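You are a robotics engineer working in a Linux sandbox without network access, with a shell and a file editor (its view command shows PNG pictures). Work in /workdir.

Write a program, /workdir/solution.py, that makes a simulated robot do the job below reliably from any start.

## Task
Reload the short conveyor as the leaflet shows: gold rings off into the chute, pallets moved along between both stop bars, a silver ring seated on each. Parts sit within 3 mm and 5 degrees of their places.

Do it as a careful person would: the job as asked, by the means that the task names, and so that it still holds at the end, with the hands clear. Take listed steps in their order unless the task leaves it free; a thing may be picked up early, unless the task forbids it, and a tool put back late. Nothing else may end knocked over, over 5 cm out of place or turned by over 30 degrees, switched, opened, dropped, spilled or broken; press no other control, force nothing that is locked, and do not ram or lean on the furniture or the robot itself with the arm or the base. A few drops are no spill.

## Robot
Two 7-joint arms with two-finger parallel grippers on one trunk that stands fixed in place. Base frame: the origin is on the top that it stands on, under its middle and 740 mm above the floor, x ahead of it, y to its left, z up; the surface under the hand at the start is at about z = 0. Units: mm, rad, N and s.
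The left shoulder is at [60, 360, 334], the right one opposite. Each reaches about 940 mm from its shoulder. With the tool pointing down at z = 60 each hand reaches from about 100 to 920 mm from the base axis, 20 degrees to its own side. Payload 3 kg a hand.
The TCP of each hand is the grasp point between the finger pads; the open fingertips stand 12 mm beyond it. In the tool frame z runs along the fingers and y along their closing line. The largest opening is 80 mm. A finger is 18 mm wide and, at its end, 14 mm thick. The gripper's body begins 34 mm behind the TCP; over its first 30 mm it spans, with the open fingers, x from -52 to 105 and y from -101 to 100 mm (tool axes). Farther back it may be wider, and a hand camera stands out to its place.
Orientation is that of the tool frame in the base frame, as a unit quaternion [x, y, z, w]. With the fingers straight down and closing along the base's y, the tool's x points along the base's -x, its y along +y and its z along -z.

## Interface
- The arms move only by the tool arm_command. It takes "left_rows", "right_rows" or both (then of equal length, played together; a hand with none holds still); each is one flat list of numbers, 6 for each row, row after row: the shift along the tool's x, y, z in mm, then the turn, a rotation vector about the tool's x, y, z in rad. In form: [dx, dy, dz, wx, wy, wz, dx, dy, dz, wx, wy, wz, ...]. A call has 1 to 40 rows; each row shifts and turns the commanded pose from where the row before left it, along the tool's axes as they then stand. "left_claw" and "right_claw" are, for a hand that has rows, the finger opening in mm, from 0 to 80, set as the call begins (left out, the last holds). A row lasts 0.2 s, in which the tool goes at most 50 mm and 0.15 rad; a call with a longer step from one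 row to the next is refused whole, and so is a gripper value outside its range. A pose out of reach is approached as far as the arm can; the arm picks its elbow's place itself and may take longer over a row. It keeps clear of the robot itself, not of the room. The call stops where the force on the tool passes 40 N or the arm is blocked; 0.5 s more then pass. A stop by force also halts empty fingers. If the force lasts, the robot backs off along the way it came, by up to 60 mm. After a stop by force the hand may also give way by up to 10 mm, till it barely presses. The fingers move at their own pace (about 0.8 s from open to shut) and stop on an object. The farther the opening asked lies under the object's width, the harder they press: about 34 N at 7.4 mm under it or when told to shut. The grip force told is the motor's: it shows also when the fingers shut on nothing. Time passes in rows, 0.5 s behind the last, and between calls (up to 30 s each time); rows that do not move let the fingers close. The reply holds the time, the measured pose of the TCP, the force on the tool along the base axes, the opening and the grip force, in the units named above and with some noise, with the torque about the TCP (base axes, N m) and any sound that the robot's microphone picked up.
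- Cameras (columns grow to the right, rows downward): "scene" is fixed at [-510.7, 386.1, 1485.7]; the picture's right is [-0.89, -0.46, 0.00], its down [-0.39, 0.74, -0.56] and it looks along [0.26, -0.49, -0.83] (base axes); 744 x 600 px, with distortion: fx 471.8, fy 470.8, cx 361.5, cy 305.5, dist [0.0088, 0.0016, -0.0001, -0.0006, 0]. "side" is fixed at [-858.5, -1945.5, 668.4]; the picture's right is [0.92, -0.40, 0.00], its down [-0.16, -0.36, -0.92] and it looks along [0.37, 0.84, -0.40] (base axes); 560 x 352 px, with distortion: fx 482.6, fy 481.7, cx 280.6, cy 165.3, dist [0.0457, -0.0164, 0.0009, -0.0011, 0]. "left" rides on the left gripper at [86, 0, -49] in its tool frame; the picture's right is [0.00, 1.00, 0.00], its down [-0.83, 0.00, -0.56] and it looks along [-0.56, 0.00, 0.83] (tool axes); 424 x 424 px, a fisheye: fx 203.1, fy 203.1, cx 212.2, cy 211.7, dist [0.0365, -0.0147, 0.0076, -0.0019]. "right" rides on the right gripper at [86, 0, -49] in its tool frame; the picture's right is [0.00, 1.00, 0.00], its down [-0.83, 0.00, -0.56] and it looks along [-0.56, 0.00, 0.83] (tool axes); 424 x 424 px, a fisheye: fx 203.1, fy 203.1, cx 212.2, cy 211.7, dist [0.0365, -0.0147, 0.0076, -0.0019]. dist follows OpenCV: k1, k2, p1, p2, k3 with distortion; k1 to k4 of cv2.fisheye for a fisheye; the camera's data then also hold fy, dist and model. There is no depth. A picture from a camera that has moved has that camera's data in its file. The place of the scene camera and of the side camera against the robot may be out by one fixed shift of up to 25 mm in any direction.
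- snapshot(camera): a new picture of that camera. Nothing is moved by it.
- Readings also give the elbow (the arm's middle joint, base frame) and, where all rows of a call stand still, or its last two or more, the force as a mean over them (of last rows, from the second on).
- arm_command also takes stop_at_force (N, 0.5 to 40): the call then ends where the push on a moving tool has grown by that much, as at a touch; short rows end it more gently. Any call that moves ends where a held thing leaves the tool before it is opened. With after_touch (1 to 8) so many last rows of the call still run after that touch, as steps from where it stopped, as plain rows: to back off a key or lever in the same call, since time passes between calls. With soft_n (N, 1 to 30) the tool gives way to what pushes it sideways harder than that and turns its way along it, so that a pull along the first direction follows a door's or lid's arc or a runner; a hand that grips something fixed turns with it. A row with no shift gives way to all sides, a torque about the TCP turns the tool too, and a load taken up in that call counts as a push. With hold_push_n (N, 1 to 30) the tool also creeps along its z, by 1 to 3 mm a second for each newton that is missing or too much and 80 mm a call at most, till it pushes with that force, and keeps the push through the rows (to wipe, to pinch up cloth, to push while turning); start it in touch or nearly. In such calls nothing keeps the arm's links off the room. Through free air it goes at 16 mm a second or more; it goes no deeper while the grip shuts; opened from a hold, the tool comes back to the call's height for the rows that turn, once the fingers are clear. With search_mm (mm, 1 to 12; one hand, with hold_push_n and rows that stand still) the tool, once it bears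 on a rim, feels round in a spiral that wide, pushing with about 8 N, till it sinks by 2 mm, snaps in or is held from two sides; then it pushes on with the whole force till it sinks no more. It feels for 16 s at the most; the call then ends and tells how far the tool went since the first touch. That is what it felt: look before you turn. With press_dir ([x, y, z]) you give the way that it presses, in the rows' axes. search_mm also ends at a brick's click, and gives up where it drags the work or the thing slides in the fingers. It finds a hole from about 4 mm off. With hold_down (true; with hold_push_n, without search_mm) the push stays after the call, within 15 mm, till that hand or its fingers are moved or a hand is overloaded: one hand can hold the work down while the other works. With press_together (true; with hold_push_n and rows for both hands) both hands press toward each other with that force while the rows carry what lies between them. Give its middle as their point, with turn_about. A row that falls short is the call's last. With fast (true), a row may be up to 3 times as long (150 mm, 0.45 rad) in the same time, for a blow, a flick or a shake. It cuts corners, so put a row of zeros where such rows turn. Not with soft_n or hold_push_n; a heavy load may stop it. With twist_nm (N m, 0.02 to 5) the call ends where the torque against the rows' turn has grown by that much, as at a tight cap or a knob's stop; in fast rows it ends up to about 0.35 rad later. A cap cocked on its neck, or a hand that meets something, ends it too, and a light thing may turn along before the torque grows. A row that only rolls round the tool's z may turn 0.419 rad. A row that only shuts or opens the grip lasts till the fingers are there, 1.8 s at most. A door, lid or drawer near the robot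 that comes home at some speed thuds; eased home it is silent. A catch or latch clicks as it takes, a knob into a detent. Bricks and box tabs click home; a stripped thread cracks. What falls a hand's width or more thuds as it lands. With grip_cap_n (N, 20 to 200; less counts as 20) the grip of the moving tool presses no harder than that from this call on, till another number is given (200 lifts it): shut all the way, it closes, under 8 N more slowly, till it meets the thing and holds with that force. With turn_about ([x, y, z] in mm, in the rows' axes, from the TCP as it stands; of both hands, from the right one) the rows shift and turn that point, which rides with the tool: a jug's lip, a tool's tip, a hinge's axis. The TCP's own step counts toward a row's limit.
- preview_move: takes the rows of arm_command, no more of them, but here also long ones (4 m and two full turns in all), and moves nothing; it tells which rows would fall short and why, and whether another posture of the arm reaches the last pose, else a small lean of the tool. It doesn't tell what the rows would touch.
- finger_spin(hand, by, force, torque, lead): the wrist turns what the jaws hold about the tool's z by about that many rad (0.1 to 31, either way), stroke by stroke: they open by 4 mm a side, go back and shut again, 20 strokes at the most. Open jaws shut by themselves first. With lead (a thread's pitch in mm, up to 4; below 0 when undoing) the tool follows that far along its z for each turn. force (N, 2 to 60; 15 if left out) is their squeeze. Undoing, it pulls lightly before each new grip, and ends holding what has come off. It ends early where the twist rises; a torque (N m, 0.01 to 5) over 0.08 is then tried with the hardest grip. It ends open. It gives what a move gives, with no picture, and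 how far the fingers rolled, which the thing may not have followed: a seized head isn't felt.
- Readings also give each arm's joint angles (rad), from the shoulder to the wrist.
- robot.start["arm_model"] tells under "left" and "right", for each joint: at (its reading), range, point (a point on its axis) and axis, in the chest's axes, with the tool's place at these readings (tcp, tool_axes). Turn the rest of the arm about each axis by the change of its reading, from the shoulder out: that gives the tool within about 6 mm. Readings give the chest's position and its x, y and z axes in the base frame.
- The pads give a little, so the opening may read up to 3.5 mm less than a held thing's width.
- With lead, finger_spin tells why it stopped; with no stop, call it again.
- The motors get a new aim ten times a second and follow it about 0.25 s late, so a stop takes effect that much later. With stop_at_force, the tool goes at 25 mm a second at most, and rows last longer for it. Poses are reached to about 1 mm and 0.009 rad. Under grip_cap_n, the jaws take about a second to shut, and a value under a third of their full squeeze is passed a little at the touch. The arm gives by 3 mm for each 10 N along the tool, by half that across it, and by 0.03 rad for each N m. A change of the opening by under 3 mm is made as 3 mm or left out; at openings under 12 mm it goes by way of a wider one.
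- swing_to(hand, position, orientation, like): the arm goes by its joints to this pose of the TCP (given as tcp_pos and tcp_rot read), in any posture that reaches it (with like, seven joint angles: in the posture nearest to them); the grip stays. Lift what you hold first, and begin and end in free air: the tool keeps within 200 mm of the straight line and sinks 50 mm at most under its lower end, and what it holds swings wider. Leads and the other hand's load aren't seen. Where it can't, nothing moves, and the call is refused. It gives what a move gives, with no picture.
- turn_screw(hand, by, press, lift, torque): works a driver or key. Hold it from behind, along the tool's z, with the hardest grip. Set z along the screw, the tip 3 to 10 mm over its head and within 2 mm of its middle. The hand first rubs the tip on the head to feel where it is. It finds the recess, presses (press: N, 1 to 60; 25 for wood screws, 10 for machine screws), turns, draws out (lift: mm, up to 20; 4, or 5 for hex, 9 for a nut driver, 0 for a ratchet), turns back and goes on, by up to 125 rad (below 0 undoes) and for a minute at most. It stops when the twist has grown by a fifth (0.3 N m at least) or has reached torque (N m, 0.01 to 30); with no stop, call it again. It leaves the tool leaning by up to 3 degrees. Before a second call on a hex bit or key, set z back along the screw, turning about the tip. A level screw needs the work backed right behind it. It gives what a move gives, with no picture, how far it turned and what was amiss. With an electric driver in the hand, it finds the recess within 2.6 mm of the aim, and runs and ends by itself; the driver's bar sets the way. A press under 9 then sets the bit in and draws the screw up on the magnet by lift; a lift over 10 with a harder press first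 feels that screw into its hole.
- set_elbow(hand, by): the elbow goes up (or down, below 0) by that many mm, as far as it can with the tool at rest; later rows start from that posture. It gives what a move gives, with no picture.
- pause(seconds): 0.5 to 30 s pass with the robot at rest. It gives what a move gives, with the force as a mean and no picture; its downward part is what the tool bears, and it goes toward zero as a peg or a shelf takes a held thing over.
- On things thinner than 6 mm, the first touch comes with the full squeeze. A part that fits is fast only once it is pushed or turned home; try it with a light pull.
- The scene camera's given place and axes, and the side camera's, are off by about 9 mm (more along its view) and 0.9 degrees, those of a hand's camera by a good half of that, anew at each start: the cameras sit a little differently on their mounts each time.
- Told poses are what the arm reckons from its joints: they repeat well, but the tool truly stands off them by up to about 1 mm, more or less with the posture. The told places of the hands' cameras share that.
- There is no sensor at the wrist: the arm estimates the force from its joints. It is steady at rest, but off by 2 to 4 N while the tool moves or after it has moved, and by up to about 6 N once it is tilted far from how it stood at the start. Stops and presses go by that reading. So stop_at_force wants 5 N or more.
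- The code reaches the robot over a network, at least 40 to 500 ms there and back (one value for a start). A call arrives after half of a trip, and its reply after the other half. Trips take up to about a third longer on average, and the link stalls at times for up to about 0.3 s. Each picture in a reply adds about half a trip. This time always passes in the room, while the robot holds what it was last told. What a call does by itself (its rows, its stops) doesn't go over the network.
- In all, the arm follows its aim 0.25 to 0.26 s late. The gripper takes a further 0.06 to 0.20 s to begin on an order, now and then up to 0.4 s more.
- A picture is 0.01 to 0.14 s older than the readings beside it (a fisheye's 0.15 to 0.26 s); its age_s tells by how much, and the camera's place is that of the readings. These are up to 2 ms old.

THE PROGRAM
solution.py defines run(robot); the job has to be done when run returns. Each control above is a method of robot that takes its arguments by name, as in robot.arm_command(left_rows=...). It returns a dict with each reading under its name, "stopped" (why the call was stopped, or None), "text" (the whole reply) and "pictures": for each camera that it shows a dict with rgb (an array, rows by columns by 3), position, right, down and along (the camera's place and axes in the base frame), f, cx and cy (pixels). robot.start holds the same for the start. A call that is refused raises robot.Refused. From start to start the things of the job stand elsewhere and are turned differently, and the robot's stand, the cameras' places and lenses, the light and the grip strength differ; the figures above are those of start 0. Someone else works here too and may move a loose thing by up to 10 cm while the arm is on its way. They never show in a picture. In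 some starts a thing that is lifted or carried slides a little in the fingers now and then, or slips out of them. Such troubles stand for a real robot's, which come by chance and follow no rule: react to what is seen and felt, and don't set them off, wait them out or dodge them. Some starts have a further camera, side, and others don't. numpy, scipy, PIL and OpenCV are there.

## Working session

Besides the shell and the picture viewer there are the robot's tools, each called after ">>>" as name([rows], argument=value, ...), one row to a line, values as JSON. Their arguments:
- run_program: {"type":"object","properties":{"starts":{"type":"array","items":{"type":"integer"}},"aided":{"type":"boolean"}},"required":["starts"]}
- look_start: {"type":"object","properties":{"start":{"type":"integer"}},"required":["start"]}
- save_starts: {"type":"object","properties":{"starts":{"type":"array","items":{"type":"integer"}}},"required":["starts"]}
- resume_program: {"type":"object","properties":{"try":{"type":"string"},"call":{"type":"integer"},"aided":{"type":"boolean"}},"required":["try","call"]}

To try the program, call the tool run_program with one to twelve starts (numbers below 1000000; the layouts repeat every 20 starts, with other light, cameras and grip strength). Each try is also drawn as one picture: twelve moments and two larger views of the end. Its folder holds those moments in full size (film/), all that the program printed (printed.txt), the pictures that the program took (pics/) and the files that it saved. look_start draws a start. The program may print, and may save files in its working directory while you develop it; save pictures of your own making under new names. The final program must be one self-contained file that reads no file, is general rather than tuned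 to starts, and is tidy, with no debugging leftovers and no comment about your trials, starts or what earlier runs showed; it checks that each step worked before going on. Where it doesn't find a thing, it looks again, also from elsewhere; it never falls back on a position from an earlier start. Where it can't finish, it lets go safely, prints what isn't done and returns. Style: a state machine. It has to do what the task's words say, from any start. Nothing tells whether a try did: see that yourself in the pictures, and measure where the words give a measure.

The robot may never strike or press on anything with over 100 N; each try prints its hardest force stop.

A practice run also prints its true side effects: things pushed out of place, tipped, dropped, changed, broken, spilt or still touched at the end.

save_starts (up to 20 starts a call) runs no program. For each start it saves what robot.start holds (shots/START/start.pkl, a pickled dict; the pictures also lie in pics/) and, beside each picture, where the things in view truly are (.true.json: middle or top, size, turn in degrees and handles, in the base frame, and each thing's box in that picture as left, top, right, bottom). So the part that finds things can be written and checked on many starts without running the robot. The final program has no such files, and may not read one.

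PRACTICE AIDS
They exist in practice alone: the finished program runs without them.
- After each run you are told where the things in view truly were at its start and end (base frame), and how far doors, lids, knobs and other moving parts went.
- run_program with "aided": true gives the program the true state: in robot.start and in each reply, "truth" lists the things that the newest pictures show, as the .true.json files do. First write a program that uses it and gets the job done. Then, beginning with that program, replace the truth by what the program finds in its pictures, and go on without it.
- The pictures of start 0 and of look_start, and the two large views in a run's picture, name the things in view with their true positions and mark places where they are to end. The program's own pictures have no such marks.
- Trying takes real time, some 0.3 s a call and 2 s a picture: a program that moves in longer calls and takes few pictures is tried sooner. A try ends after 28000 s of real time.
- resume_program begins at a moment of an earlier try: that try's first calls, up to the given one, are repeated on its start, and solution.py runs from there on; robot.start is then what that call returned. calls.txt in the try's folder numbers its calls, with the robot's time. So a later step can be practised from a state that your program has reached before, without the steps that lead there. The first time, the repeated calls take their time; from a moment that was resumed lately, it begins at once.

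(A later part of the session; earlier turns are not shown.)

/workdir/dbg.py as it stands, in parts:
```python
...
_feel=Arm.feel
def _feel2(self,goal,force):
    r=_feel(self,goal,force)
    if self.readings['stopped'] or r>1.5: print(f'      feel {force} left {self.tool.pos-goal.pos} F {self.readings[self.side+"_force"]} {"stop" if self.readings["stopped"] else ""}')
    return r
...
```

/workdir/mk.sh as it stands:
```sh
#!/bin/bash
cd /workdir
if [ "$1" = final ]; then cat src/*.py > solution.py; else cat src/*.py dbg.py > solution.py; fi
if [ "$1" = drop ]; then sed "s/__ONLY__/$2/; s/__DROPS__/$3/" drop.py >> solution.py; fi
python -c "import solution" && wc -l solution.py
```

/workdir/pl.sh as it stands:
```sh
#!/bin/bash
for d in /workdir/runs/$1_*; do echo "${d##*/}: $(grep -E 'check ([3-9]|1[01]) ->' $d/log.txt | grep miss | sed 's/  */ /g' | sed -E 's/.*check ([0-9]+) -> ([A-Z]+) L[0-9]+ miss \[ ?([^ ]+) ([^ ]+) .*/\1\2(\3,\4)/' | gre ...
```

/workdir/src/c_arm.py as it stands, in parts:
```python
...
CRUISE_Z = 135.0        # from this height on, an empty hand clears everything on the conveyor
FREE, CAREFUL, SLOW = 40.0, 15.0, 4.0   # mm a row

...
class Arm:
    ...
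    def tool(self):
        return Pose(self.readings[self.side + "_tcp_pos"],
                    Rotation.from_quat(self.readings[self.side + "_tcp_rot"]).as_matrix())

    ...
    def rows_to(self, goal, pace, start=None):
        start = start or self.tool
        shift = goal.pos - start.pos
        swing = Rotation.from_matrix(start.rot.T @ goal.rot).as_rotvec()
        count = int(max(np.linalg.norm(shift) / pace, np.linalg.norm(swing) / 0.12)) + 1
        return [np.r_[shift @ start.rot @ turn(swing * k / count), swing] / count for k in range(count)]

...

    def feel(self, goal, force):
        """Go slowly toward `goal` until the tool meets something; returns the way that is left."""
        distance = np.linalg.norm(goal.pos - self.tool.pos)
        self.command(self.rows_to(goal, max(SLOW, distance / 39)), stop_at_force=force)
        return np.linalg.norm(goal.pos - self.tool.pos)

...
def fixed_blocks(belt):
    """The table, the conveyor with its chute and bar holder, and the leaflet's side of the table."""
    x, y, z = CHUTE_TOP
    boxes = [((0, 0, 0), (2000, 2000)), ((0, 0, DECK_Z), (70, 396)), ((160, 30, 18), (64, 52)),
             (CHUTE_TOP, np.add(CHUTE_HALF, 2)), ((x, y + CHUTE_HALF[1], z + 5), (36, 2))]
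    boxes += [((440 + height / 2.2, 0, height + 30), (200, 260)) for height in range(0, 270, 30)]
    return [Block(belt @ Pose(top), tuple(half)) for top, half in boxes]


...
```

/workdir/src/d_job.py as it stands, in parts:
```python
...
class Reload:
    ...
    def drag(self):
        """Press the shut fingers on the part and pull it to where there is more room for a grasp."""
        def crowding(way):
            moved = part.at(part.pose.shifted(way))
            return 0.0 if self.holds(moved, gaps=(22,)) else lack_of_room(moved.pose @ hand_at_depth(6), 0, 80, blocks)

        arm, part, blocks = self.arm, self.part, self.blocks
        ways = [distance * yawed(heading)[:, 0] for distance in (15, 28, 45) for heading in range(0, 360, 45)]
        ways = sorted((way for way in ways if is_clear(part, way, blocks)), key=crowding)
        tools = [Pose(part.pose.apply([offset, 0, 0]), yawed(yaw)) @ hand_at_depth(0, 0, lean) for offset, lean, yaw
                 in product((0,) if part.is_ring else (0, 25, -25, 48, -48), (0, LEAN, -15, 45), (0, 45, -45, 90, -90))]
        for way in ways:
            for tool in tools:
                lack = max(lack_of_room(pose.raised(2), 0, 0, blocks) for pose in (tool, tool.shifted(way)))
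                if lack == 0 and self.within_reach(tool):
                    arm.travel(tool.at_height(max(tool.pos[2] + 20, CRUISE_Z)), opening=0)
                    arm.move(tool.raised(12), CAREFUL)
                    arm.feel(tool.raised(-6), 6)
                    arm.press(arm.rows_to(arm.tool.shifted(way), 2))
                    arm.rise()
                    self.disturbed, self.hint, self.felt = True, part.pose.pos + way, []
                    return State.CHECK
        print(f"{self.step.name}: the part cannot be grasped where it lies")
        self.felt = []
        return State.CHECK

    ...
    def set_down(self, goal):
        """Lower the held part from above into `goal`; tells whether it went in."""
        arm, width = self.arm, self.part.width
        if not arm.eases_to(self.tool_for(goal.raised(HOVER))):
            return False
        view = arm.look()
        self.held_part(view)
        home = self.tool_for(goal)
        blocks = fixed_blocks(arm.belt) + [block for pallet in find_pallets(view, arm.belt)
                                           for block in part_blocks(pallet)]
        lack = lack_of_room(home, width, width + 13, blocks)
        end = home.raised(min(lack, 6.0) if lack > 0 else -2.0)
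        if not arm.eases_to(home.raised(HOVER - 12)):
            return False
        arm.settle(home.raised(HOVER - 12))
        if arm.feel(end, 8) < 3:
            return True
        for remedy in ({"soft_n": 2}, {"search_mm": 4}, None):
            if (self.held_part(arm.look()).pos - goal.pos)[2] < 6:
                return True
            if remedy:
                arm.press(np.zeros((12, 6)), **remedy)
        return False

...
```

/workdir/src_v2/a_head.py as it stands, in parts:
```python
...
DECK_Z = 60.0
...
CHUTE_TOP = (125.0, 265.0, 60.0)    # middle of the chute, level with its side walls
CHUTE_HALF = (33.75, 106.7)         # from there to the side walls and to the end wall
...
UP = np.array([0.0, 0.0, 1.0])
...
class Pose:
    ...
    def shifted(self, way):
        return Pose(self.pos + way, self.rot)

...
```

```bash
cd /workdir && python - <<'EOF'
def rep(p,a,b):
    s=open(p).read(); assert s.count(a)==1,a; open(p,'w').write(s.replace(a,b))
rep('src/c_arm.py','FREE, CAREFUL, SLOW = 40.0, 15.0, 4.0   # mm a row','FREE, CAREFUL, SLOW, GENTLE = 40.0, 15.0, 4.0, 2.0      # mm a row')
rep('src/c_arm.py','def feel(self, goal, force):','def feel(self, goal, force, pace=SLOW):')
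rep('src/c_arm.py','max(SLOW, distance / 39)','max(pace, distance / 39)')
rep('src/d_job.py','if arm.feel(end, 8) < 3:','if arm.feel(end, 8, GENTLE) < 3:')
rep('src/d_job.py','arm.rows_to(arm.tool.shifted(way), 2)','arm.rows_to(arm.tool.shifted(way), GENTLE)')
rep('dbg.py','def _feel2(self,goal,force):\n    r=_feel(self,goal,force)','def _feel2(self,goal,force,*a):\n    r=_feel(self,goal,force,*a)')
EOF
./mk.sh
```

```text
1541 solution.py
```

>>> run_program(starts=[400,403,405,406,409,411,413,414])

```text
start 400: the program ran to its end; ended at 748 s after 551 calls; force stops 0; side effects: none; picture: runs/030_start400/film.png
truly, at the start (base frame, mm): gold hub ring middle [308.0, 175.0, 98.0], turned 180.0 degrees; small pallet middle [308.0, 175.0, 71.0], turned -90.0 degrees; silver hub ring middle [474.0, -139.0, 15.0], turned 178.0 degrees; gold hub ring middle [308.0, 285.0, 98.0], turned 180.0 degrees; small pallet middle [308.0, 285.0, 71.0], turned -90.0 degrees; silver hub ring middle [471.0, -229.0, 15.0], turned 178.0 degrees; gold hub ring middle [310.0, 399.0, 98.0], turned 180.0 degrees; small pallet middle [310.0, 399.0, 71.0], turned -90.0 degrees; silver hub ring middle [469.0, -319.0, 15.0], turned 178.0 degrees; red stop bar middle [468.0, 118.0, 24.0], turned -90.0 degrees; yellow stop bar middle [468.0, 62.0, 24.0], turned -90.0 degrees; conveyor leaflet middle [648.0, 45.0, 133.0], turned -91.0 degrees; blank tray middle [471.0, -229.0, 6.0], turned -92.0 degrees
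truly, at the end (base frame, mm): gold hub ring middle [431.0, 275.0, 61.0], turned 90.0 degrees; small pallet middle [307.0, -225.0, 71.0], turned -90.0 degrees; silver hub ring middle [306.0, -120.0, 98.0], turned 180.0 degrees; gold hub ring middle [433.0, 338.0, 61.0], turned 90.0 degrees; small pallet middle [306.0, -120.0, 71.0], turned -90.0 degrees; silver hub ring middle [307.0, -225.0, 98.0], turned 178.0 degrees; gold hub ring middle [434.0, 397.0, 61.0], turned 90.0 degrees; small pallet middle [308.0, -15.0, 71.0], turned -90.0 degrees; silver hub ring middle [309.0, -15.0, 98.0], turned 179.0 degrees; red stop bar middle [308.0, -285.0, 66.0], turned -90.0 degrees; yellow stop bar middle [308.0, 47.0, 66.0], turned -90.0 degrees; accordion spring middle [318.0, -419.0, 15.0], turned -90.0 degrees; accordion spring middle [318.0, -463.0, 15.0], turned -90.0 degrees; clutch roller middle [362.0, -507.0, 15.0], turned -180.0 degrees; clutch roller middle [318.0, -507.0, 15.0], turned -180.0 degrees; accordion spring middle [274.0, -419.0, 15.0], turned -90.0 degrees
The conveyor is reloaded.

start 403: the program ran to its end; ended at 623 s after 566 calls; force stops 0; side effects: none; picture: runs/030_start403/film.png
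truly, at the start (base frame, mm): gold hub ring middle [308.0, 75.0, 98.0], turned 180.0 degrees; small pallet middle [308.0, 75.0, 71.0], turned -90.0 degrees; silver hub ring middle [420.0, -164.0, 15.0], turned -169.0 degrees; gold hub ring middle [308.0, 185.0, 98.0], turned 180.0 degrees; small pallet middle [308.0, 185.0, 71.0], turned -90.0 degrees; silver hub ring middle [437.0, -252.0, 15.0], turned -169.0 degrees; gold hub ring middle [308.0, 295.0, 98.0], turned 180.0 degrees; small pallet middle [308.0, 295.0, 71.0], turned -90.0 degrees; silver hub ring middle [455.0, -340.0, 15.0], turned -169.0 degrees; red stop bar middle [468.0, 18.0, 24.0], turned -90.0 degrees; yellow stop bar middle [468.0, -38.0, 24.0], turned -90.0 degrees; conveyor leaflet middle [642.0, -40.0, 133.0], turned -90.0 degrees; blank tray middle [437.0, -252.0, 6.0], turned -79.0 degrees
truly, at the end (base frame, mm): gold hub ring middle [432.0, 176.0, 61.0], turned 90.0 degrees; small pallet middle [307.0, -325.0, 71.0], turned -90.0 degrees; silver hub ring middle [308.0, -219.0, 98.0], turned -168.0 degrees; gold hub ring middle [434.0, 237.0, 61.0], turned 90.0 degrees; small pallet middle [308.0, -220.0, 71.0], turned -90.0 degrees; silver hub ring middle [307.0, -115.0, 98.0], turned -169.0 degrees; gold hub ring middle [433.0, 298.0, 61.0], turned 89.0 degrees; small pallet middle [307.0, -115.0, 71.0], turned -90.0 degrees; silver hub ring middle [307.0, -325.0, 98.0], turned -169.0 degrees; red stop bar middle [308.0, -385.0, 66.0], turned -90.0 degrees; yellow stop bar middle [308.0, -53.0, 66.0], turned -90.0 degrees; accordion spring middle [362.0, -519.0, 15.0], turned -90.0 degrees; accordion spring middle [318.0, -519.0, 15.0], turned -90.0 degrees; accordion spring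 middle [362.0, -563.0, 15.0], turned -90.0 degrees; accordion spring middle [274.0, -519.0, 15.0], turned -90.0 degrees; accordion spring middle [318.0, -563.0, 15.0], turned -90.0 degrees
The conveyor is reloaded.

start 405: the program ran to its end; ended at 787 s after 567 calls; force stops 0; side effects: none; picture: runs/030_start405/film.png
truly, at the start (base frame, mm): gold hub ring middle [258.0, 125.0, 98.0], turned 180.0 degrees; small pallet middle [258.0, 125.0, 71.0], turned -90.0 degrees; silver hub ring middle [392.0, -159.0, 15.0], turned -179.0 degrees; gold hub ring middle [258.0, 235.0, 98.0], turned 180.0 degrees; small pallet middle [258.0, 235.0, 71.0], turned -90.0 degrees; silver hub ring middle [394.0, -249.0, 15.0], turned -179.0 degrees; gold hub ring middle [258.0, 345.0, 98.0], turned 180.0 degrees; small pallet middle [258.0, 345.0, 71.0], turned -90.0 degrees; silver hub ring middle [396.0, -339.0, 15.0], turned -179.0 degrees; red stop bar middle [418.0, 68.0, 24.0], turned -90.0 degrees; yellow stop bar middle [418.0, 12.0, 24.0], turned -90.0 degrees; conveyor leaflet middle [590.0, -1.0, 133.0], turned -90.0 degrees; blank tray middle [394.0, -249.0, 6.0], turned -89.0 degrees
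truly, at the end (base frame, mm): gold hub ring middle [382.0, 226.0, 61.0], turned 90.0 degrees; small pallet middle [258.0, -275.0, 71.0], turned -90.0 degrees; silver hub ring middle [257.0, -171.0, 98.0], turned -180.0 degrees; gold hub ring middle [384.0, 288.0, 61.0], turned 90.0 degrees; small pallet middle [257.0, -171.0, 71.0], turned -90.0 degrees; silver hub ring middle [257.0, -275.0, 98.0], turned -179.0 degrees; gold hub ring middle [383.0, 347.0, 61.0], turned 90.0 degrees; small pallet middle [259.0, -66.0, 71.0], turned -90.0 degrees; silver hub ring middle [259.0, -66.0, 98.0], turned -179.0 degrees; red stop bar middle [258.0, -335.0, 66.0], turned -90.0 degrees; yellow stop bar middle [258.0, -3.0, 66.0], turned -90.0 degrees; accordion spring middle [312.0, -469.0, 15.0], turned -90.0 degrees; accordion spring middle [312.0, -513.0, 15.0], turned -90.0 degrees; accordion spring middle [268.0, -469.0, 15.0], turned -90.0 degrees; accordion spring middle [268.0, -513.0, 15.0], turned -90.0 degrees; clutch roller middle [312.0, -557.0, 15.0], turned -180.0 degrees
The conveyor is reloaded.

start 406: the program ran to its end; ended at 685 s after 627 calls; force stops 0; side effects: none; picture: runs/030_start406/film.png
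truly, at the start (base frame, mm): gold hub ring middle [258.0, 175.0, 98.0], turned 180.0 degrees; small pallet middle [258.0, 175.0, 71.0], turned -90.0 degrees; silver hub ring middle [408.0, -41.0, 15.0], turned 179.0 degrees; gold hub ring middle [258.0, 285.0, 98.0], turned 180.0 degrees; small pallet middle [258.0, 285.0, 71.0], turned -90.0 degrees; silver hub ring middle [406.0, -131.0, 15.0], turned 179.0 degrees; gold hub ring middle [258.0, 395.0, 98.0], turned 180.0 degrees; small pallet middle [258.0, 395.0, 71.0], turned -90.0 degrees; silver hub ring middle [404.0, -221.0, 15.0], turned 179.0 degrees; red stop bar middle [418.0, 118.0, 24.0], turned -90.0 degrees; yellow stop bar middle [418.0, 62.0, 24.0], turned -90.0 degrees; conveyor leaflet middle [593.0, 53.0, 133.0], turned -91.0 degrees; blank tray middle [406.0, -131.0, 6.0], turned -91.0 degrees
truly, at the end (base frame, mm): gold hub ring middle [383.0, 277.0, 61.0], turned -45.0 degrees; small pallet middle [257.0, -225.0, 71.0], turned -90.0 degrees; silver hub ring middle [257.0, -16.0, 98.0], turned 179.0 degrees; gold hub ring middle [383.0, 337.0, 61.0], turned 90.0 degrees; small pallet middle [258.0, -121.0, 71.0], turned -90.0 degrees; silver hub ring middle [257.0, -121.0, 98.0], turned 179.0 degrees; gold hub ring middle [382.0, 398.0, 61.0], turned 90.0 degrees; small pallet middle [257.0, -16.0, 71.0], turned -90.0 degrees; silver hub ring middle [257.0, -225.0, 98.0], turned 179.0 degrees; red stop bar middle [258.0, -285.0, 66.0], turned -90.0 degrees; yellow stop bar middle [258.0, 47.0, 66.0], turned -90.0 degrees; accordion spring middle [312.0, -419.0, 15.0], turned -90.0 degrees; accordion spring middle [312.0, -463.0, 15.0], turned -90.0 degrees; clutch roller middle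 [312.0, -507.0, 15.0], turned 180.0 degrees; accordion spring middle [268.0, -419.0, 15.0], turned -90.0 degrees; accordion spring middle [268.0, -463.0, 15.0], turned -90.0 degrees
silver ring onto pallet 3: the part slipped out
The conveyor is reloaded.

start 409: the program ran to its end; ended at 706 s after 564 calls; force stops 0; side effects: none; picture: runs/030_start409/film.png
truly, at the start (base frame, mm): gold hub ring middle [308.0, 75.0, 98.0], turned 180.0 degrees; small pallet middle [308.0, 75.0, 71.0], turned -90.0 degrees; silver hub ring middle [415.0, -161.0, 15.0], turned -166.0 degrees; gold hub ring middle [308.0, 185.0, 98.0], turned 180.0 degrees; small pallet middle [308.0, 185.0, 71.0], turned -90.0 degrees; silver hub ring middle [436.0, -249.0, 15.0], turned -166.0 degrees; gold hub ring middle [308.0, 295.0, 98.0], turned 180.0 degrees; small pallet middle [308.0, 295.0, 71.0], turned -90.0 degrees; silver hub ring middle [458.0, -336.0, 15.0], turned -166.0 degrees; red stop bar middle [468.0, 18.0, 24.0], turned -90.0 degrees; yellow stop bar middle [468.0, -38.0, 24.0], turned -90.0 degrees; conveyor leaflet middle [649.0, -40.0, 133.0], turned -90.0 degrees; blank tray middle [436.0, -249.0, 6.0], turned -76.0 degrees
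truly, at the end (base frame, mm): gold hub ring middle [432.0, 176.0, 61.0], turned 90.0 degrees; small pallet middle [309.0, -325.0, 71.0], turned -90.0 degrees; silver hub ring middle [308.0, -221.0, 98.0], turned -166.0 degrees; gold hub ring middle [433.0, 237.0, 61.0], turned 90.0 degrees; small pallet middle [309.0, -221.0, 71.0], turned -90.0 degrees; silver hub ring middle [309.0, -325.0, 98.0], turned -166.0 degrees; gold hub ring middle [433.0, 298.0, 61.0], turned 90.0 degrees; small pallet middle [308.0, -115.0, 71.0], turned -90.0 degrees; silver hub ring middle [308.0, -115.0, 98.0], turned -166.0 degrees; red stop bar middle [308.0, -385.0, 66.0], turned -90.0 degrees; yellow stop bar middle [308.0, -53.0, 66.0], turned -90.0 degrees; accordion spring middle [362.0, -519.0, 15.0], turned -90.0 degrees; accordion spring middle [318.0, -519.0, 15.0], turned -90.0 degrees; accordion spring middle [362.0, -563.0, 15.0], turned -90.0 degrees; accordion spring middle [274.0, -519.0, 15.0], turned -90.0 degrees; accordion spring middle [318.0, -563.0, 15.0], turned -90.0 degrees
The conveyor is reloaded.

start 411: the program ran to its end; ended at 624 s after 562 calls; force stops 0; side effects: none; picture: runs/030_start411/film.png
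truly, at the start (base frame, mm): gold hub ring middle [258.0, 175.0, 98.0], turned 180.0 degrees; small pallet middle [258.0, 175.0, 71.0], turned -90.0 degrees; silver hub ring middle [413.0, -137.0, 15.0], turned 175.0 degrees; gold hub ring middle [258.0, 285.0, 98.0], turned 180.0 degrees; small pallet middle [258.0, 285.0, 71.0], turned -90.0 degrees; silver hub ring middle [406.0, -227.0, 15.0], turned 175.0 degrees; gold hub ring middle [258.0, 395.0, 98.0], turned 180.0 degrees; small pallet middle [258.0, 395.0, 71.0], turned -90.0 degrees; silver hub ring middle [398.0, -317.0, 15.0], turned 175.0 degrees; red stop bar middle [418.0, 118.0, 24.0], turned -90.0 degrees; yellow stop bar middle [418.0, 62.0, 24.0], turned -90.0 degrees; conveyor leaflet middle [600.0, 41.0, 133.0], turned -90.0 degrees; blank tray middle [406.0, -227.0, 6.0], turned -95.0 degrees
truly, at the end (base frame, mm): gold hub ring middle [384.0, 278.0, 61.0], turned 90.0 degrees; small pallet middle [257.0, -225.0, 71.0], turned -90.0 degrees; silver hub ring middle [258.0, -120.0, 98.0], turned 175.0 degrees; gold hub ring middle [383.0, 336.0, 61.0], turned 90.0 degrees; small pallet middle [258.0, -120.0, 71.0], turned -90.0 degrees; silver hub ring middle [257.0, -224.0, 98.0], turned 179.0 degrees; gold hub ring middle [382.0, 397.0, 61.0], turned 90.0 degrees; small pallet middle [259.0, -16.0, 71.0], turned -90.0 degrees; silver hub ring middle [259.0, -16.0, 98.0], turned 177.0 degrees; red stop bar middle [258.0, -285.0, 66.0], turned -90.0 degrees; yellow stop bar middle [258.0, 47.0, 66.0], turned -90.0 degrees; accordion spring middle [312.0, -419.0, 15.0], turned -90.0 degrees; accordion spring middle [312.0, -463.0, 15.0], turned -90.0 degrees; clutch roller middle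 [312.0, -507.0, 15.0], turned -180.0 degrees; accordion spring middle [268.0, -419.0, 15.0], turned -90.0 degrees; accordion spring middle [268.0, -463.0, 15.0], turned -90.0 degrees
The conveyor is reloaded.

start 413: the program ran to its end; ended at 713 s after 587 calls; force stops 0; side effects: none; picture: runs/030_start413/film.png
truly, at the start (base frame, mm): gold hub ring middle [258.0, 125.0, 98.0], turned 180.0 degrees; small pallet middle [258.0, 125.0, 71.0], turned -90.0 degrees; silver hub ring middle [380.0, -148.0, 15.0], turned -172.0 degrees; gold hub ring middle [258.0, 235.0, 98.0], turned 180.0 degrees; small pallet middle [258.0, 235.0, 71.0], turned -90.0 degrees; silver hub ring middle [392.0, -237.0, 15.0], turned -172.0 degrees; gold hub ring middle [258.0, 345.0, 98.0], turned 180.0 degrees; small pallet middle [258.0, 345.0, 71.0], turned -90.0 degrees; silver hub ring middle [404.0, -326.0, 15.0], turned -172.0 degrees; red stop bar middle [418.0, 68.0, 24.0], turned -90.0 degrees; yellow stop bar middle [418.0, 12.0, 24.0], turned -90.0 degrees; conveyor leaflet middle [590.0, 15.0, 133.0], turned -90.0 degrees; blank tray middle [392.0, -237.0, 6.0], turned -82.0 degrees
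truly, at the end (base frame, mm): gold hub ring middle [383.0, 225.0, 61.0], turned 90.0 degrees; small pallet middle [258.0, -275.0, 71.0], turned -90.0 degrees; silver hub ring middle [258.0, -171.0, 98.0], turned -174.0 degrees; gold hub ring middle [382.0, 286.0, 61.0], turned 90.0 degrees; small pallet middle [259.0, -171.0, 71.0], turned -90.0 degrees; silver hub ring middle [258.0, -275.0, 98.0], turned -172.0 degrees; gold hub ring middle [384.0, 349.0, 61.0], turned 60.0 degrees; small pallet middle [258.0, -66.0, 71.0], turned -90.0 degrees; silver hub ring middle [258.0, -66.0, 98.0], turned -174.0 degrees; red stop bar middle [258.0, -335.0, 66.0], turned -90.0 degrees; yellow stop bar middle [258.0, -3.0, 66.0], turned -90.0 degrees; accordion spring middle [312.0, -469.0, 15.0], turned -90.0 degrees; accordion spring middle [312.0, -513.0, 15.0], turned -90.0 degrees; accordion spring middle [268.0, -469.0, 15.0], turned -90.0 degrees; accordion spring middle [268.0, -513.0, 15.0], turned -90.0 degrees; clutch roller middle [312.0, -557.0, 15.0], turned -180.0 degrees
The conveyor is reloaded.

start 414: the program ran to its end; ended at 744 s after 617 calls; force stops 1, the hardest at 40 N; side effects: none; picture: runs/030_start414/film.png
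truly, at the start (base frame, mm): gold hub ring middle [258.0, 75.0, 98.0], turned 180.0 degrees; small pallet middle [258.0, 75.0, 71.0], turned -90.0 degrees; silver hub ring middle [424.0, -120.0, 15.0], turned 179.0 degrees; gold hub ring middle [258.0, 185.0, 98.0], turned 180.0 degrees; small pallet middle [258.0, 185.0, 71.0], turned -90.0 degrees; silver hub ring middle [422.0, -210.0, 15.0], turned 179.0 degrees; gold hub ring middle [258.0, 295.0, 98.0], turned 180.0 degrees; small pallet middle [258.0, 295.0, 71.0], turned -90.0 degrees; silver hub ring middle [420.0, -300.0, 15.0], turned 179.0 degrees; red stop bar middle [418.0, 18.0, 24.0], turned -90.0 degrees; yellow stop bar middle [418.0, -38.0, 24.0], turned -90.0 degrees; conveyor leaflet middle [591.0, -13.0, 133.0], turned -90.0 degrees; blank tray middle [422.0, -210.0, 6.0], turned -91.0 degrees
truly, at the end (base frame, mm): gold hub ring middle [382.0, 178.0, 61.0], turned 90.0 degrees; small pallet middle [258.0, -325.0, 71.0], turned -90.0 degrees; silver hub ring middle [258.0, -116.0, 98.0], turned 179.0 degrees; gold hub ring middle [383.0, 239.0, 61.0], turned 45.0 degrees; small pallet middle [258.0, -220.0, 71.0], turned -90.0 degrees; silver hub ring middle [258.0, -220.0, 98.0], turned 179.0 degrees; gold hub ring middle [382.0, 299.0, 61.0], turned 90.0 degrees; small pallet middle [258.0, -116.0, 71.0], turned -90.0 degrees; silver hub ring middle [258.0, -325.0, 98.0], turned 179.0 degrees; red stop bar middle [258.0, -385.0, 66.0], turned -90.0 degrees; yellow stop bar middle [258.0, -53.0, 66.0], turned -90.0 degrees; accordion spring middle [312.0, -519.0, 15.0], turned -90.0 degrees; accordion spring middle [268.0, -519.0, 15.0], turned -90.0 degrees; accordion spring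 middle [312.0, -563.0, 15.0], turned -90.0 degrees; accordion spring middle [268.0, -563.0, 15.0], turned -90.0 degrees; accordion spring middle [224.0, -519.0, 15.0], turned -90.0 degrees
The conveyor is reloaded.
```

```bash
cd /workdir && grep -B6 -A12 "40 N" runs/030_start414/log.txt | sed 's/  */ /g' | cut -c1-150; ./pl.sh 030;  for d in runs/030_*; do echo "$d: $(grep -E 'check [012] ->' $d/log.txt | grep miss | sed 's/  */ /g' | sed -E 's/.*check ([0-9]) -> ([A-Z]+) L[0-9]+ miss (\[[^]]*\]).*/\1\2\3/' | sed 's/CHECK/ /; s/FIND/F/' | tr '\n' ' ')"; done; grep -h STOPPED runs/030_*/log.txt | sed -E 's/t=[0-9.]+//; s/[0-9.]+/N/g' | cut -c1-100| sort | uniq -c
```

```text
[119] check 0 -> CHECK L23 miss [-1. -0.6 -0.2] tilt 0.0 
[121] check 1 -> FIND L24 
[124] find 1 -> GRASP L28 gold [ 0.1 224.4 108.7] tilt 0 yaw -1 roll 0 
[139] grasp 1 -> CARRY L29 gold [ -0.2 224.5 107.8] tilt 0 yaw -1 roll 0 tcp-top [0. 0.1 1.5] w 56.5
[150] carry 1 -> SEAT L29 
 held moved [0. 0. 1.7] tilt 0.2 over goal [ 0.3 -0.3 35.9] w 56.5
 STOPPED t=163.0 stopped in row 1 (left hand): the force on the tool passed its limit at 40 N (the readings are from after the stop); the commanded po
[154] seat 1 -> CHECK L30 
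[164] check 1 -> FIND L31 miss [ 1.8 0.6 -0. ] tilt 0.0 
[167] find 1 -> GRASP L35 gold [125.7 274.3 71.8] tilt 0 yaw 0 roll 0 
 STOPPED t=192.4 stopped in row 12 (left hand): the force on the tool changed by as much as was asked; the commanded pose now lies on the row's line, 
 feel 12 left [ 0.4 -0.6 1. ] F [-1.7, -0.1, 3.3] stop
[182] grasp 1 -> CARRY L36 gold [125.6 274.5 70.4] tilt 0 yaw -45 roll 0 tcp-top [-0.8 0.5 4.4] w 57.4
[196] carry 1 -> SEAT L36 
 held moved [0. 0. 1.6] tilt 0.4 over goal [-0.3 0.9 35.7] w 57.4
[201] seat 1 -> CHECK L37 
[212] check 1 -> CHECK L38 miss [-1.7 0. 0.5] tilt 0.0 
[215] check 2 -> FIND L39 
[217] find 2 -> GRASP L43 gold [ 0.2 114.4 108. ] tilt 0 yaw 0 roll 0 
030_start400: 5F(-0.9,4.4) 5(0.1,0.8) 6F(-0.7,5.4) 6(0.3,-0.6) 7F(-1.7,5.2) 7(-0.4,1.) 5(0.1,-0.8) 6(-1.2,-0.1) 7(1.1,1.3)  presses 0
030_start403: 5F(-0.5,5.9) 5(-0.1,-0.4) 6F(0.5,5.6) 6(-0.4,0.6) 7F(1.4,5.8) 7(-0.1,-0.2) 5(-0.3,-0.2) 6(0.6,1.) 7(0.1,1.1)  presses 0
030_start405: 5F(-0.7,4.4) 5(-0.2,0.) 6F(-0.6,4.) 6(-0.2,0.7) 7F(-1.1,5.8) 7(0.8,0.2) 5(0.,-0.) 6(-0.3,-0.5) 7(0.9,0.1)  presses 1
030_start406: 5F(0.9,6.) 5(-0.1,-0.3) 6F(1.1,5.6) 6(-0.1,-0.4) 7F(0.2,5.4) 7(-0.1,0.4) 5(-0.4,-0.) 6(0.,-0.2) 7(-0.3,-0.)  presses 0
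030_start409: 5F(-0.7,5.6) 5(-0.,0.1) 6F(-0.3,5.5) 6(-0.5,-0.5) 7F(0.3,5.7) 7(-0.2,-0.1) 5(1.2,-0.2) 6(0.9,-0.3) 7(0.4,0.9)  presses 0
030_start411: 5F(2.3,5.9) 5(-0.3,-0.2) 6F(1.8,5.5) 6(0.,-0.5) 7F(2.,5.2) 7(0.4,-0.7) 5(-0.,0.4) 6(0.6,0.8) 7(1.6,0.5)  presses 0
030_start413: 5F(0.1,6.6) 5(0.2,-0.2) 6F(1.1,6.7) 6(-0.3,0.2) 7F(1.,6.3) 7(0.2,0.3) 5(0.5,-0.3) 6(1.1,0.) 7(0.8,-0.1)  presses 0
030_start414: 5F(0.1,5.1) 5(-0.1,0.6) 6F(1.,6.3) 6(-0.,0.1) 7F(0.3,6.5) 7(0.2,0.4) 5(0.4,-0.3) 6(0.3,0.1) 7(0.4,0.6)  presses 1
runs/030_start400: 0 [ 0.4 1.1 -0.4] 1 [-0.6 0.4 -0.7] 2 [ 0.9 -0.8 -0. ] 0 [ 0.6 1.2 -0.2] 1 [-0.9 0.1 -0.4] 2 [ 0.7 -0.9 -0.2] 
runs/030_start403: 0 [ 0. -0.3 -0.7] 1 [ 0.3 0.4 -1. ] 2 [-0.1 -0.8 -0.7] 0 [-0.5 -0.4 -0. ] 1 [ 0.4 0.5 -0.6] 2 [-0.2 -0.8 -0.5] 
runs/030_start405: 0 [ 0.6 0.5 -0.1] 1 [-0.4 1.2 0.1] 2 [ 0. -0.2 0.4] 0 [ 0.7 0.6 -0. ] 1 [-0.5 1.6 0. ] 2 [ 0.4 -0. 0.4] 
runs/030_start406: 0 [-0.4 -1.1 -0.6] 1 [-0.3 -0.2 -1. ] 2F[ 2. 0.3 -0.7] 2 [-0.3 0.5 -0.9] 0 [-0.2 -1.2 -0.4] 1 [-0.3 -0.1 -0.8] 2 [-0.3 0.6 -0.3] 
runs/030_start409: 0 [ 0.2 0.1 -0.5] 1 [ 0.7 0.3 -1.5] 2 [ 0.9 -0.7 -1.7] 0 [ 0.4 0.1 -0.6] 1 [ 0.6 0.5 -1.2] 2 [ 0.9 -0.7 -2.2] 
runs/030_start411: 0 [ 0.6 -1.1 -0.7] 1 [ 1.6 -0.2 -0.7] 2 [-1.2 0.7 -0.7] 0 [ 0.5 -1.3 -0.3] 1 [ 1.5 -0.2 -0.8] 2 [-1. 0.6 -0.8] 
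runs/030_start413: 0F[ 1.5 -1.6 -0.7] 0 [-1.2 1. -0.2] 1 [ 1.1 -0.6 -0.9] 2 [ 1.2 -0.1 -0.2] 0 [-1.4 0.8 -0.1] 1 [ 1. -0.6 -0.5] 2 [ 1.3 -0.3 -0.4] 
runs/030_start414: 0 [-1. -0.6 -0.2] 1F[ 1.8 0.6 -0. ] 1 [-1.7 0. 0.5] 2 [-1.2 -0.7 0.8] 0 [-1. -0.5 0.4] 1 [-1.3 0.1 0.6] 2 [-1.3 -0.5 0.8] 
      3       STOPPED  stopped in row N (left hand): the force on the tool changed by as much as was asked; 
      1       STOPPED  stopped in row N (left hand): the force on the tool passed its limit at N N (the read
     24       STOPPED  stopped in row N (right hand): the force on the tool changed by as much as was asked;
      1       STOPPED  stopped in row N (right hand): the held thing left the tool; the commanded pose is no
```

```bash
cd /workdir && python - <<'EOF'
def rep(p,a,b):
    s=open(p).read(); assert s.count(a)==1,a; open(p,'w').write(s.replace(a,b))
rep('src/c_arm.py','''    x, y, z = CHUTE_TOP
    boxes = [((0, 0, 0), (2000, 2000)), ((0, 0, DECK_Z), (70, 396)), ((160, 30, 18), (64, 52)),
             (CHUTE_TOP, np.add(CHUTE_HALF, 2)), ((x, y + CHUTE_HALF[1], z + 5), (36, 2))]
''','''    x, y, z = CHUTE_TOP + 1.5 * UP
    boxes = [((0, 0, 0), (2000, 2000)), ((0, 0, DECK_Z), (70, 396)), ((160, 30, 18), (64, 52)),
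             ((x, y, z), np.add(CHUTE_HALF, 2)), ((x, y + CHUTE_HALF[1], z + 5), (36, 2))]
''')
EOF
./mk.sh; cat > gl.sh <<'EOF'
#!/bin/bash
for d in /workdir/runs/$1_*; do echo "${d##*/}: $(grep -E 'check [012] ->' $d/log.txt | grep miss | sed 's/  */ /g' | sed -E 's/.*check ([0-9]) -> ([A-Z]+) L[0-9]+ miss (\[[^]]*\]).*/\1\2\3/' | sed 's/CHECK/ /; s/FIND/F/' | tr '\n' ' ') leftstops $(grep -c 'STOPPED.*left hand' $d/log.txt)"; done
EOF
chmod +x gl.sh
```

```text
1541 solution.py
```

>>> run_program(starts=[414,310,110,501,502,508,512,516])

```text
start 414: the program ran to its end; ended at 945 s after 767 calls; force stops 0; side effects: none; picture: runs/031_start414/film.png
truly, at the start (base frame, mm): gold hub ring middle [258.0, 75.0, 98.0], turned 180.0 degrees; small pallet middle [258.0, 75.0, 71.0], turned -90.0 degrees; silver hub ring middle [424.0, -120.0, 15.0], turned 179.0 degrees; gold hub ring middle [258.0, 185.0, 98.0], turned 180.0 degrees; small pallet middle [258.0, 185.0, 71.0], turned -90.0 degrees; silver hub ring middle [422.0, -210.0, 15.0], turned 179.0 degrees; gold hub ring middle [258.0, 295.0, 98.0], turned 180.0 degrees; small pallet middle [258.0, 295.0, 71.0], turned -90.0 degrees; silver hub ring middle [420.0, -300.0, 15.0], turned 179.0 degrees; red stop bar middle [418.0, 18.0, 24.0], turned -90.0 degrees; yellow stop bar middle [418.0, -38.0, 24.0], turned -90.0 degrees; conveyor leaflet middle [591.0, -13.0, 133.0], turned -90.0 degrees; blank tray middle [422.0, -210.0, 6.0], turned -91.0 degrees
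truly, at the end (base frame, mm): gold hub ring middle [383.0, 178.0, 61.0], turned 180.0 degrees; small pallet middle [259.0, -325.0, 71.0], turned -90.0 degrees; silver hub ring middle [257.0, -116.0, 98.0], turned 180.0 degrees; gold hub ring middle [383.0, 237.0, 61.0], turned -180.0 degrees; small pallet middle [258.0, -220.0, 71.0], turned -90.0 degrees; silver hub ring middle [258.0, -220.0, 98.0], turned 179.0 degrees; gold hub ring middle [383.0, 299.0, 61.0], turned -60.0 degrees; small pallet middle [257.0, -116.0, 71.0], turned -90.0 degrees; silver hub ring middle [259.0, -325.0, 98.0], turned 179.0 degrees; red stop bar middle [258.0, -385.0, 66.0], turned -90.0 degrees; yellow stop bar middle [258.0, -53.0, 66.0], turned -90.0 degrees; accordion spring middle [312.0, -519.0, 15.0], turned -90.0 degrees; accordion spring middle [268.0, -519.0, 15.0], turned -90.0 degrees; accordion spring middle [312.0, -563.0, 15.0], turned -90.0 degrees; accordion spring middle [268.0, -563.0, 15.0], turned -90.0 degrees; accordion spring middle [224.0, -519.0, 15.0], turned -90.0 degrees
The conveyor is reloaded.

start 310: the program ran to its end; ended at 675 s after 559 calls; force stops 0; side effects: none; picture: runs/031_start310/film.png
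truly, at the start (base frame, mm): gold hub ring middle [308.0, 175.0, 98.0], turned 180.0 degrees; small pallet middle [308.0, 175.0, 71.0], turned -90.0 degrees; silver hub ring middle [469.0, -128.0, 15.0], turned -180.0 degrees; gold hub ring middle [308.0, 285.0, 98.0], turned 180.0 degrees; small pallet middle [308.0, 285.0, 71.0], turned -90.0 degrees; silver hub ring middle [470.0, -218.0, 15.0], turned -180.0 degrees; gold hub ring middle [308.0, 395.0, 98.0], turned 180.0 degrees; small pallet middle [308.0, 395.0, 71.0], turned -90.0 degrees; silver hub ring middle [470.0, -308.0, 15.0], turned -180.0 degrees; red stop bar middle [468.0, 118.0, 24.0], turned -90.0 degrees; yellow stop bar middle [468.0, 62.0, 24.0], turned -90.0 degrees; conveyor leaflet middle [642.0, 60.0, 133.0], turned -90.0 degrees; blank tray middle [470.0, -218.0, 6.0], turned -90.0 degrees
truly, at the end (base frame, mm): gold hub ring middle [433.0, 277.0, 61.0], turned 90.0 degrees; small pallet middle [308.0, -225.0, 71.0], turned -90.0 degrees; silver hub ring middle [307.0, -121.0, 98.0], turned -179.0 degrees; gold hub ring middle [433.0, 338.0, 61.0], turned 90.0 degrees; small pallet middle [308.0, -121.0, 71.0], turned -90.0 degrees; silver hub ring middle [308.0, -225.0, 98.0], turned -179.0 degrees; gold hub ring middle [432.0, 397.0, 61.0], turned 90.0 degrees; small pallet middle [308.0, -16.0, 71.0], turned -90.0 degrees; silver hub ring middle [308.0, -16.0, 98.0], turned -179.0 degrees; red stop bar middle [308.0, -285.0, 66.0], turned -90.0 degrees; yellow stop bar middle [308.0, 47.0, 66.0], turned -90.0 degrees; accordion spring middle [362.0, -419.0, 15.0], turned -90.0 degrees; accordion spring middle [362.0, -463.0, 15.0], turned -90.0 degrees; accordion spring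 middle [318.0, -419.0, 15.0], turned -90.0 degrees; accordion spring middle [318.0, -463.0, 15.0], turned -90.0 degrees; clutch roller middle [362.0, -507.0, 15.0], turned -180.0 degrees
The conveyor is reloaded.

start 110: the program ran to its end; ended at 639 s after 570 calls; force stops 0; side effects: none; picture: runs/031_start110/film.png
truly, at the start (base frame, mm): gold hub ring middle [308.0, 175.0, 98.0], turned 180.0 degrees; small pallet middle [308.0, 175.0, 71.0], turned -90.0 degrees; silver hub ring middle [469.0, -128.0, 15.0], turned -180.0 degrees; gold hub ring middle [308.0, 285.0, 98.0], turned 180.0 degrees; small pallet middle [308.0, 285.0, 71.0], turned -90.0 degrees; silver hub ring middle [470.0, -218.0, 15.0], turned -180.0 degrees; gold hub ring middle [308.0, 395.0, 98.0], turned 180.0 degrees; small pallet middle [308.0, 395.0, 71.0], turned -90.0 degrees; silver hub ring middle [470.0, -308.0, 15.0], turned -180.0 degrees; red stop bar middle [468.0, 118.0, 24.0], turned -90.0 degrees; yellow stop bar middle [468.0, 62.0, 24.0], turned -90.0 degrees; conveyor leaflet middle [642.0, 60.0, 133.0], turned -90.0 degrees; blank tray middle [470.0, -218.0, 6.0], turned -90.0 degrees
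truly, at the end (base frame, mm): gold hub ring middle [432.0, 278.0, 61.0], turned 90.0 degrees; small pallet middle [308.0, -225.0, 71.0], turned -90.0 degrees; silver hub ring middle [309.0, -121.0, 98.0], turned -180.0 degrees; gold hub ring middle [433.0, 337.0, 61.0], turned 90.0 degrees; small pallet middle [309.0, -121.0, 71.0], turned -90.0 degrees; silver hub ring middle [308.0, -225.0, 98.0], turned -179.0 degrees; gold hub ring middle [433.0, 396.0, 61.0], turned 89.0 degrees; small pallet middle [307.0, -16.0, 71.0], turned -90.0 degrees; silver hub ring middle [307.0, -16.0, 98.0], turned -180.0 degrees; red stop bar middle [308.0, -285.0, 66.0], turned -90.0 degrees; yellow stop bar middle [308.0, 47.0, 66.0], turned -90.0 degrees; accordion spring middle [362.0, -419.0, 15.0], turned -90.0 degrees; accordion spring middle [362.0, -463.0, 15.0], turned -90.0 degrees; accordion spring middle [318.0, -419.0, 15.0], turned -90.0 degrees; accordion spring middle [318.0, -463.0, 15.0], turned -90.0 degrees; clutch roller middle [362.0, -507.0, 15.0], turned -180.0 degrees
The conveyor is reloaded.

start 501: the program ran to its end; ended at 884 s after 700 calls; force stops 0; side effects: none; picture: runs/031_start501/film.png
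truly, at the start (base frame, mm): gold hub ring middle [308.0, 175.0, 98.0], turned 180.0 degrees; small pallet middle [308.0, 175.0, 71.0], turned -90.0 degrees; silver hub ring middle [455.0, -126.0, 15.0], turned -179.0 degrees; gold hub ring middle [308.0, 285.0, 98.0], turned 180.0 degrees; small pallet middle [308.0, 285.0, 71.0], turned -90.0 degrees; silver hub ring middle [457.0, -216.0, 15.0], turned -179.0 degrees; gold hub ring middle [308.0, 395.0, 98.0], turned 180.0 degrees; small pallet middle [308.0, 395.0, 71.0], turned -90.0 degrees; silver hub ring middle [458.0, -306.0, 15.0], turned -179.0 degrees; red stop bar middle [468.0, 118.0, 24.0], turned -90.0 degrees; yellow stop bar middle [468.0, 62.0, 24.0], turned -90.0 degrees; conveyor leaflet middle [642.0, 60.0, 133.0], turned -90.0 degrees; blank tray middle [457.0, -216.0, 6.0], turned -89.0 degrees
truly, at the end (base frame, mm): gold hub ring middle [433.0, 276.0, 61.0], turned 90.0 degrees; small pallet middle [310.0, -225.0, 71.0], turned -90.0 degrees; silver hub ring middle [309.0, -121.0, 98.0], turned -180.0 degrees; gold hub ring middle [432.0, 337.0, 61.0], turned 90.0 degrees; small pallet middle [309.0, -121.0, 71.0], turned -90.0 degrees; silver hub ring middle [309.0, -225.0, 98.0], turned -95.0 degrees; gold hub ring middle [434.0, 398.0, 61.0], turned 90.0 degrees; small pallet middle [307.0, -16.0, 71.0], turned -90.0 degrees; silver hub ring middle [307.0, -16.0, 98.0], turned -178.0 degrees; red stop bar middle [308.0, -285.0, 66.0], turned -90.0 degrees; yellow stop bar middle [308.0, 48.0, 66.0], turned -90.0 degrees; accordion spring middle [362.0, -463.0, 15.0], turned -90.0 degrees; accordion spring middle [318.0, -419.0, 15.0], turned -90.0 degrees; accordion spring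 middle [318.0, -463.0, 15.0], turned -90.0 degrees; clutch roller middle [362.0, -507.0, 15.0], turned -180.0 degrees; clutch roller middle [318.0, -507.0, 15.0], turned -180.0 degrees
silver ring onto pallet 1: the part slipped out
silver ring onto pallet 1: the part slipped out
The conveyor is reloaded.

start 502: the program ran to its end; ended at 652 s after 571 calls; force stops 0; side effects: none; picture: runs/031_start502/film.png
truly, at the start (base frame, mm): gold hub ring middle [258.0, 125.0, 98.0], turned 180.0 degrees; small pallet middle [258.0, 125.0, 71.0], turned -90.0 degrees; silver hub ring middle [414.0, -197.0, 15.0], turned -177.0 degrees; gold hub ring middle [258.0, 235.0, 98.0], turned 180.0 degrees; small pallet middle [258.0, 235.0, 71.0], turned -90.0 degrees; silver hub ring middle [419.0, -287.0, 15.0], turned -177.0 degrees; gold hub ring middle [258.0, 345.0, 98.0], turned 180.0 degrees; small pallet middle [258.0, 345.0, 71.0], turned -90.0 degrees; silver hub ring middle [423.0, -376.0, 15.0], turned -177.0 degrees; red stop bar middle [418.0, 68.0, 24.0], turned -90.0 degrees; yellow stop bar middle [418.0, 12.0, 24.0], turned -90.0 degrees; conveyor leaflet middle [598.0, -5.0, 133.0], turned -91.0 degrees; blank tray middle [419.0, -287.0, 6.0], turned -87.0 degrees
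truly, at the end (base frame, mm): gold hub ring middle [382.0, 225.0, 61.0], turned 90.0 degrees; small pallet middle [258.0, -275.0, 71.0], turned -90.0 degrees; silver hub ring middle [257.0, -171.0, 98.0], turned -177.0 degrees; gold hub ring middle [383.0, 286.0, 61.0], turned 91.0 degrees; small pallet middle [257.0, -171.0, 71.0], turned -90.0 degrees; silver hub ring middle [258.0, -275.0, 98.0], turned -178.0 degrees; gold hub ring middle [381.0, 347.0, 61.0], turned 90.0 degrees; small pallet middle [259.0, -67.0, 71.0], turned -90.0 degrees; silver hub ring middle [259.0, -66.0, 98.0], turned -179.0 degrees; red stop bar middle [258.0, -335.0, 66.0], turned -90.0 degrees; yellow stop bar middle [258.0, -2.0, 66.0], turned -90.0 degrees; accordion spring middle [312.0, -469.0, 15.0], turned -90.0 degrees; accordion spring middle [312.0, -513.0, 15.0], turned -90.0 degrees; accordion spring middle [268.0, -469.0, 15.0], turned -90.0 degrees; blank tray middle [419.0, -280.0, 6.0], turned -87.0 degrees; accordion spring middle [268.0, -513.0, 15.0], turned -90.0 degrees
The conveyor is reloaded.

start 508: the program ran to its end; ended at 598 s after 550 calls; force stops 0; side effects: none; picture: runs/031_start508/film.png
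truly, at the start (base frame, mm): gold hub ring middle [308.0, 75.0, 98.0], turned 180.0 degrees; small pallet middle [308.0, 75.0, 71.0], turned -90.0 degrees; silver hub ring middle [446.0, -124.0, 15.0], turned -173.0 degrees; gold hub ring middle [308.0, 185.0, 98.0], turned 180.0 degrees; small pallet middle [308.0, 185.0, 71.0], turned -90.0 degrees; silver hub ring middle [457.0, -213.0, 15.0], turned -173.0 degrees; gold hub ring middle [308.0, 295.0, 98.0], turned 180.0 degrees; small pallet middle [308.0, 295.0, 71.0], turned -90.0 degrees; silver hub ring middle [467.0, -303.0, 15.0], turned -173.0 degrees; red stop bar middle [468.0, 18.0, 24.0], turned -90.0 degrees; yellow stop bar middle [468.0, -38.0, 24.0], turned -90.0 degrees; conveyor leaflet middle [650.0, -28.0, 133.0], turned -89.0 degrees; blank tray middle [457.0, -213.0, 6.0], turned -83.0 degrees
truly, at the end (base frame, mm): gold hub ring middle [432.0, 177.0, 61.0], turned 90.0 degrees; small pallet middle [308.0, -325.0, 71.0], turned -90.0 degrees; silver hub ring middle [309.0, -116.0, 98.0], turned -173.0 degrees; gold hub ring middle [433.0, 237.0, 61.0], turned 90.0 degrees; small pallet middle [307.0, -220.0, 71.0], turned -90.0 degrees; silver hub ring middle [307.0, -220.0, 98.0], turned -173.0 degrees; gold hub ring middle [432.0, 297.0, 61.0], turned 90.0 degrees; small pallet middle [309.0, -116.0, 71.0], turned -90.0 degrees; silver hub ring middle [308.0, -326.0, 98.0], turned -173.0 degrees; red stop bar middle [308.0, -385.0, 66.0], turned -90.0 degrees; yellow stop bar middle [308.0, -53.0, 66.0], turned -90.0 degrees; accordion spring middle [362.0, -519.0, 15.0], turned -90.0 degrees; accordion spring middle [318.0, -519.0, 15.0], turned -90.0 degrees; accordion spring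 middle [362.0, -563.0, 15.0], turned -90.0 degrees; accordion spring middle [274.0, -519.0, 15.0], turned -90.0 degrees; accordion spring middle [318.0, -563.0, 15.0], turned -90.0 degrees
The conveyor is reloaded.

start 512: the program ran to its end; ended at 630 s after 569 calls; force stops 0; side effects: none; picture: runs/031_start512/film.png
truly, at the start (base frame, mm): gold hub ring middle [308.0, 75.0, 98.0], turned 180.0 degrees; small pallet middle [308.0, 75.0, 71.0], turned -90.0 degrees; silver hub ring middle [419.0, -119.0, 15.0], turned -170.0 degrees; gold hub ring middle [308.0, 185.0, 98.0], turned 180.0 degrees; small pallet middle [308.0, 185.0, 71.0], turned -90.0 degrees; silver hub ring middle [434.0, -208.0, 15.0], turned -170.0 degrees; gold hub ring middle [308.0, 295.0, 98.0], turned 180.0 degrees; small pallet middle [308.0, 295.0, 71.0], turned -90.0 degrees; silver hub ring middle [449.0, -297.0, 15.0], turned -170.0 degrees; red stop bar middle [468.0, 18.0, 24.0], turned -90.0 degrees; yellow stop bar middle [468.0, -38.0, 24.0], turned -90.0 degrees; conveyor leaflet middle [642.0, -40.0, 133.0], turned -90.0 degrees; blank tray middle [434.0, -208.0, 6.0], turned -80.0 degrees
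truly, at the end (base frame, mm): gold hub ring middle [433.0, 177.0, 61.0], turned 90.0 degrees; small pallet middle [308.0, -325.0, 71.0], turned -90.0 degrees; silver hub ring middle [308.0, -116.0, 98.0], turned -171.0 degrees; gold hub ring middle [432.0, 237.0, 61.0], turned 90.0 degrees; small pallet middle [307.0, -220.0, 71.0], turned -90.0 degrees; silver hub ring middle [307.0, -220.0, 98.0], turned -170.0 degrees; small pallet middle [308.0, -116.0, 71.0], turned -90.0 degrees; silver hub ring middle [308.0, -325.0, 98.0], turned -170.0 degrees; red stop bar middle [308.0, -385.0, 66.0], turned -90.0 degrees; yellow stop bar middle [308.0, -52.0, 66.0], turned -90.0 degrees; accordion spring middle [362.0, -519.0, 15.0], turned -90.0 degrees; accordion spring middle [318.0, -519.0, 15.0], turned -90.0 degrees; accordion spring middle [362.0, -563.0, 15.0], turned -90.0 degrees; accordion spring middle [274.0, -519.0, 15.0], turned -90.0 degrees; accordion spring middle [318.0, -563.0, 15.0], turned -90.0 degrees; accordion spring middle [274.0, -563.0, 15.0], turned -90.0 degrees
The conveyor is reloaded.

start 516: the program ran to its end; ended at 716 s after 572 calls; force stops 0; side effects: none; picture: runs/031_start516/film.png
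truly, at the start (base frame, mm): gold hub ring middle [308.0, 75.0, 98.0], turned 180.0 degrees; small pallet middle [308.0, 75.0, 71.0], turned -90.0 degrees; silver hub ring middle [471.0, -242.0, 15.0], turned -179.0 degrees; gold hub ring middle [308.0, 185.0, 98.0], turned 180.0 degrees; small pallet middle [308.0, 185.0, 71.0], turned -90.0 degrees; silver hub ring middle [473.0, -332.0, 15.0], turned -179.0 degrees; gold hub ring middle [308.0, 295.0, 98.0], turned 180.0 degrees; small pallet middle [308.0, 295.0, 71.0], turned -90.0 degrees; silver hub ring middle [475.0, -422.0, 15.0], turned -179.0 degrees; red stop bar middle [468.0, 18.0, 24.0], turned -90.0 degrees; yellow stop bar middle [468.0, -38.0, 24.0], turned -90.0 degrees; blank tray middle [473.0, -332.0, 6.0], turned -89.0 degrees; conveyor leaflet middle [642.0, -40.0, 133.0], turned -90.0 degrees; accordion spring middle [362.0, -519.0, 15.0], turned -90.0 degrees
truly, at the end (base frame, mm): gold hub ring middle [433.0, 176.0, 61.0], turned 90.0 degrees; small pallet middle [307.0, -325.0, 71.0], turned -90.0 degrees; silver hub ring middle [308.0, -220.0, 98.0], turned 180.0 degrees; gold hub ring middle [434.0, 238.0, 61.0], turned 90.0 degrees; small pallet middle [308.0, -220.0, 71.0], turned -90.0 degrees; silver hub ring middle [307.0, -325.0, 98.0], turned -179.0 degrees; gold hub ring middle [433.0, 299.0, 61.0], turned 91.0 degrees; small pallet middle [307.0, -116.0, 71.0], turned -90.0 degrees; silver hub ring middle [307.0, -116.0, 98.0], turned -179.0 degrees; red stop bar middle [308.0, -385.0, 66.0], turned -90.0 degrees; yellow stop bar middle [308.0, -53.0, 66.0], turned -90.0 degrees; accordion spring middle [362.0, -519.0, 15.0], turned -90.0 degrees; accordion spring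 middle [318.0, -519.0, 15.0], turned -90.0 degrees; blank tray middle [473.0, -337.0, 6.0], turned -89.0 degrees; accordion spring middle [362.0, -563.0, 15.0], turned -90.0 degrees; accordion spring middle [274.0, -519.0, 15.0], turned -90.0 degrees
The conveyor is reloaded.
```

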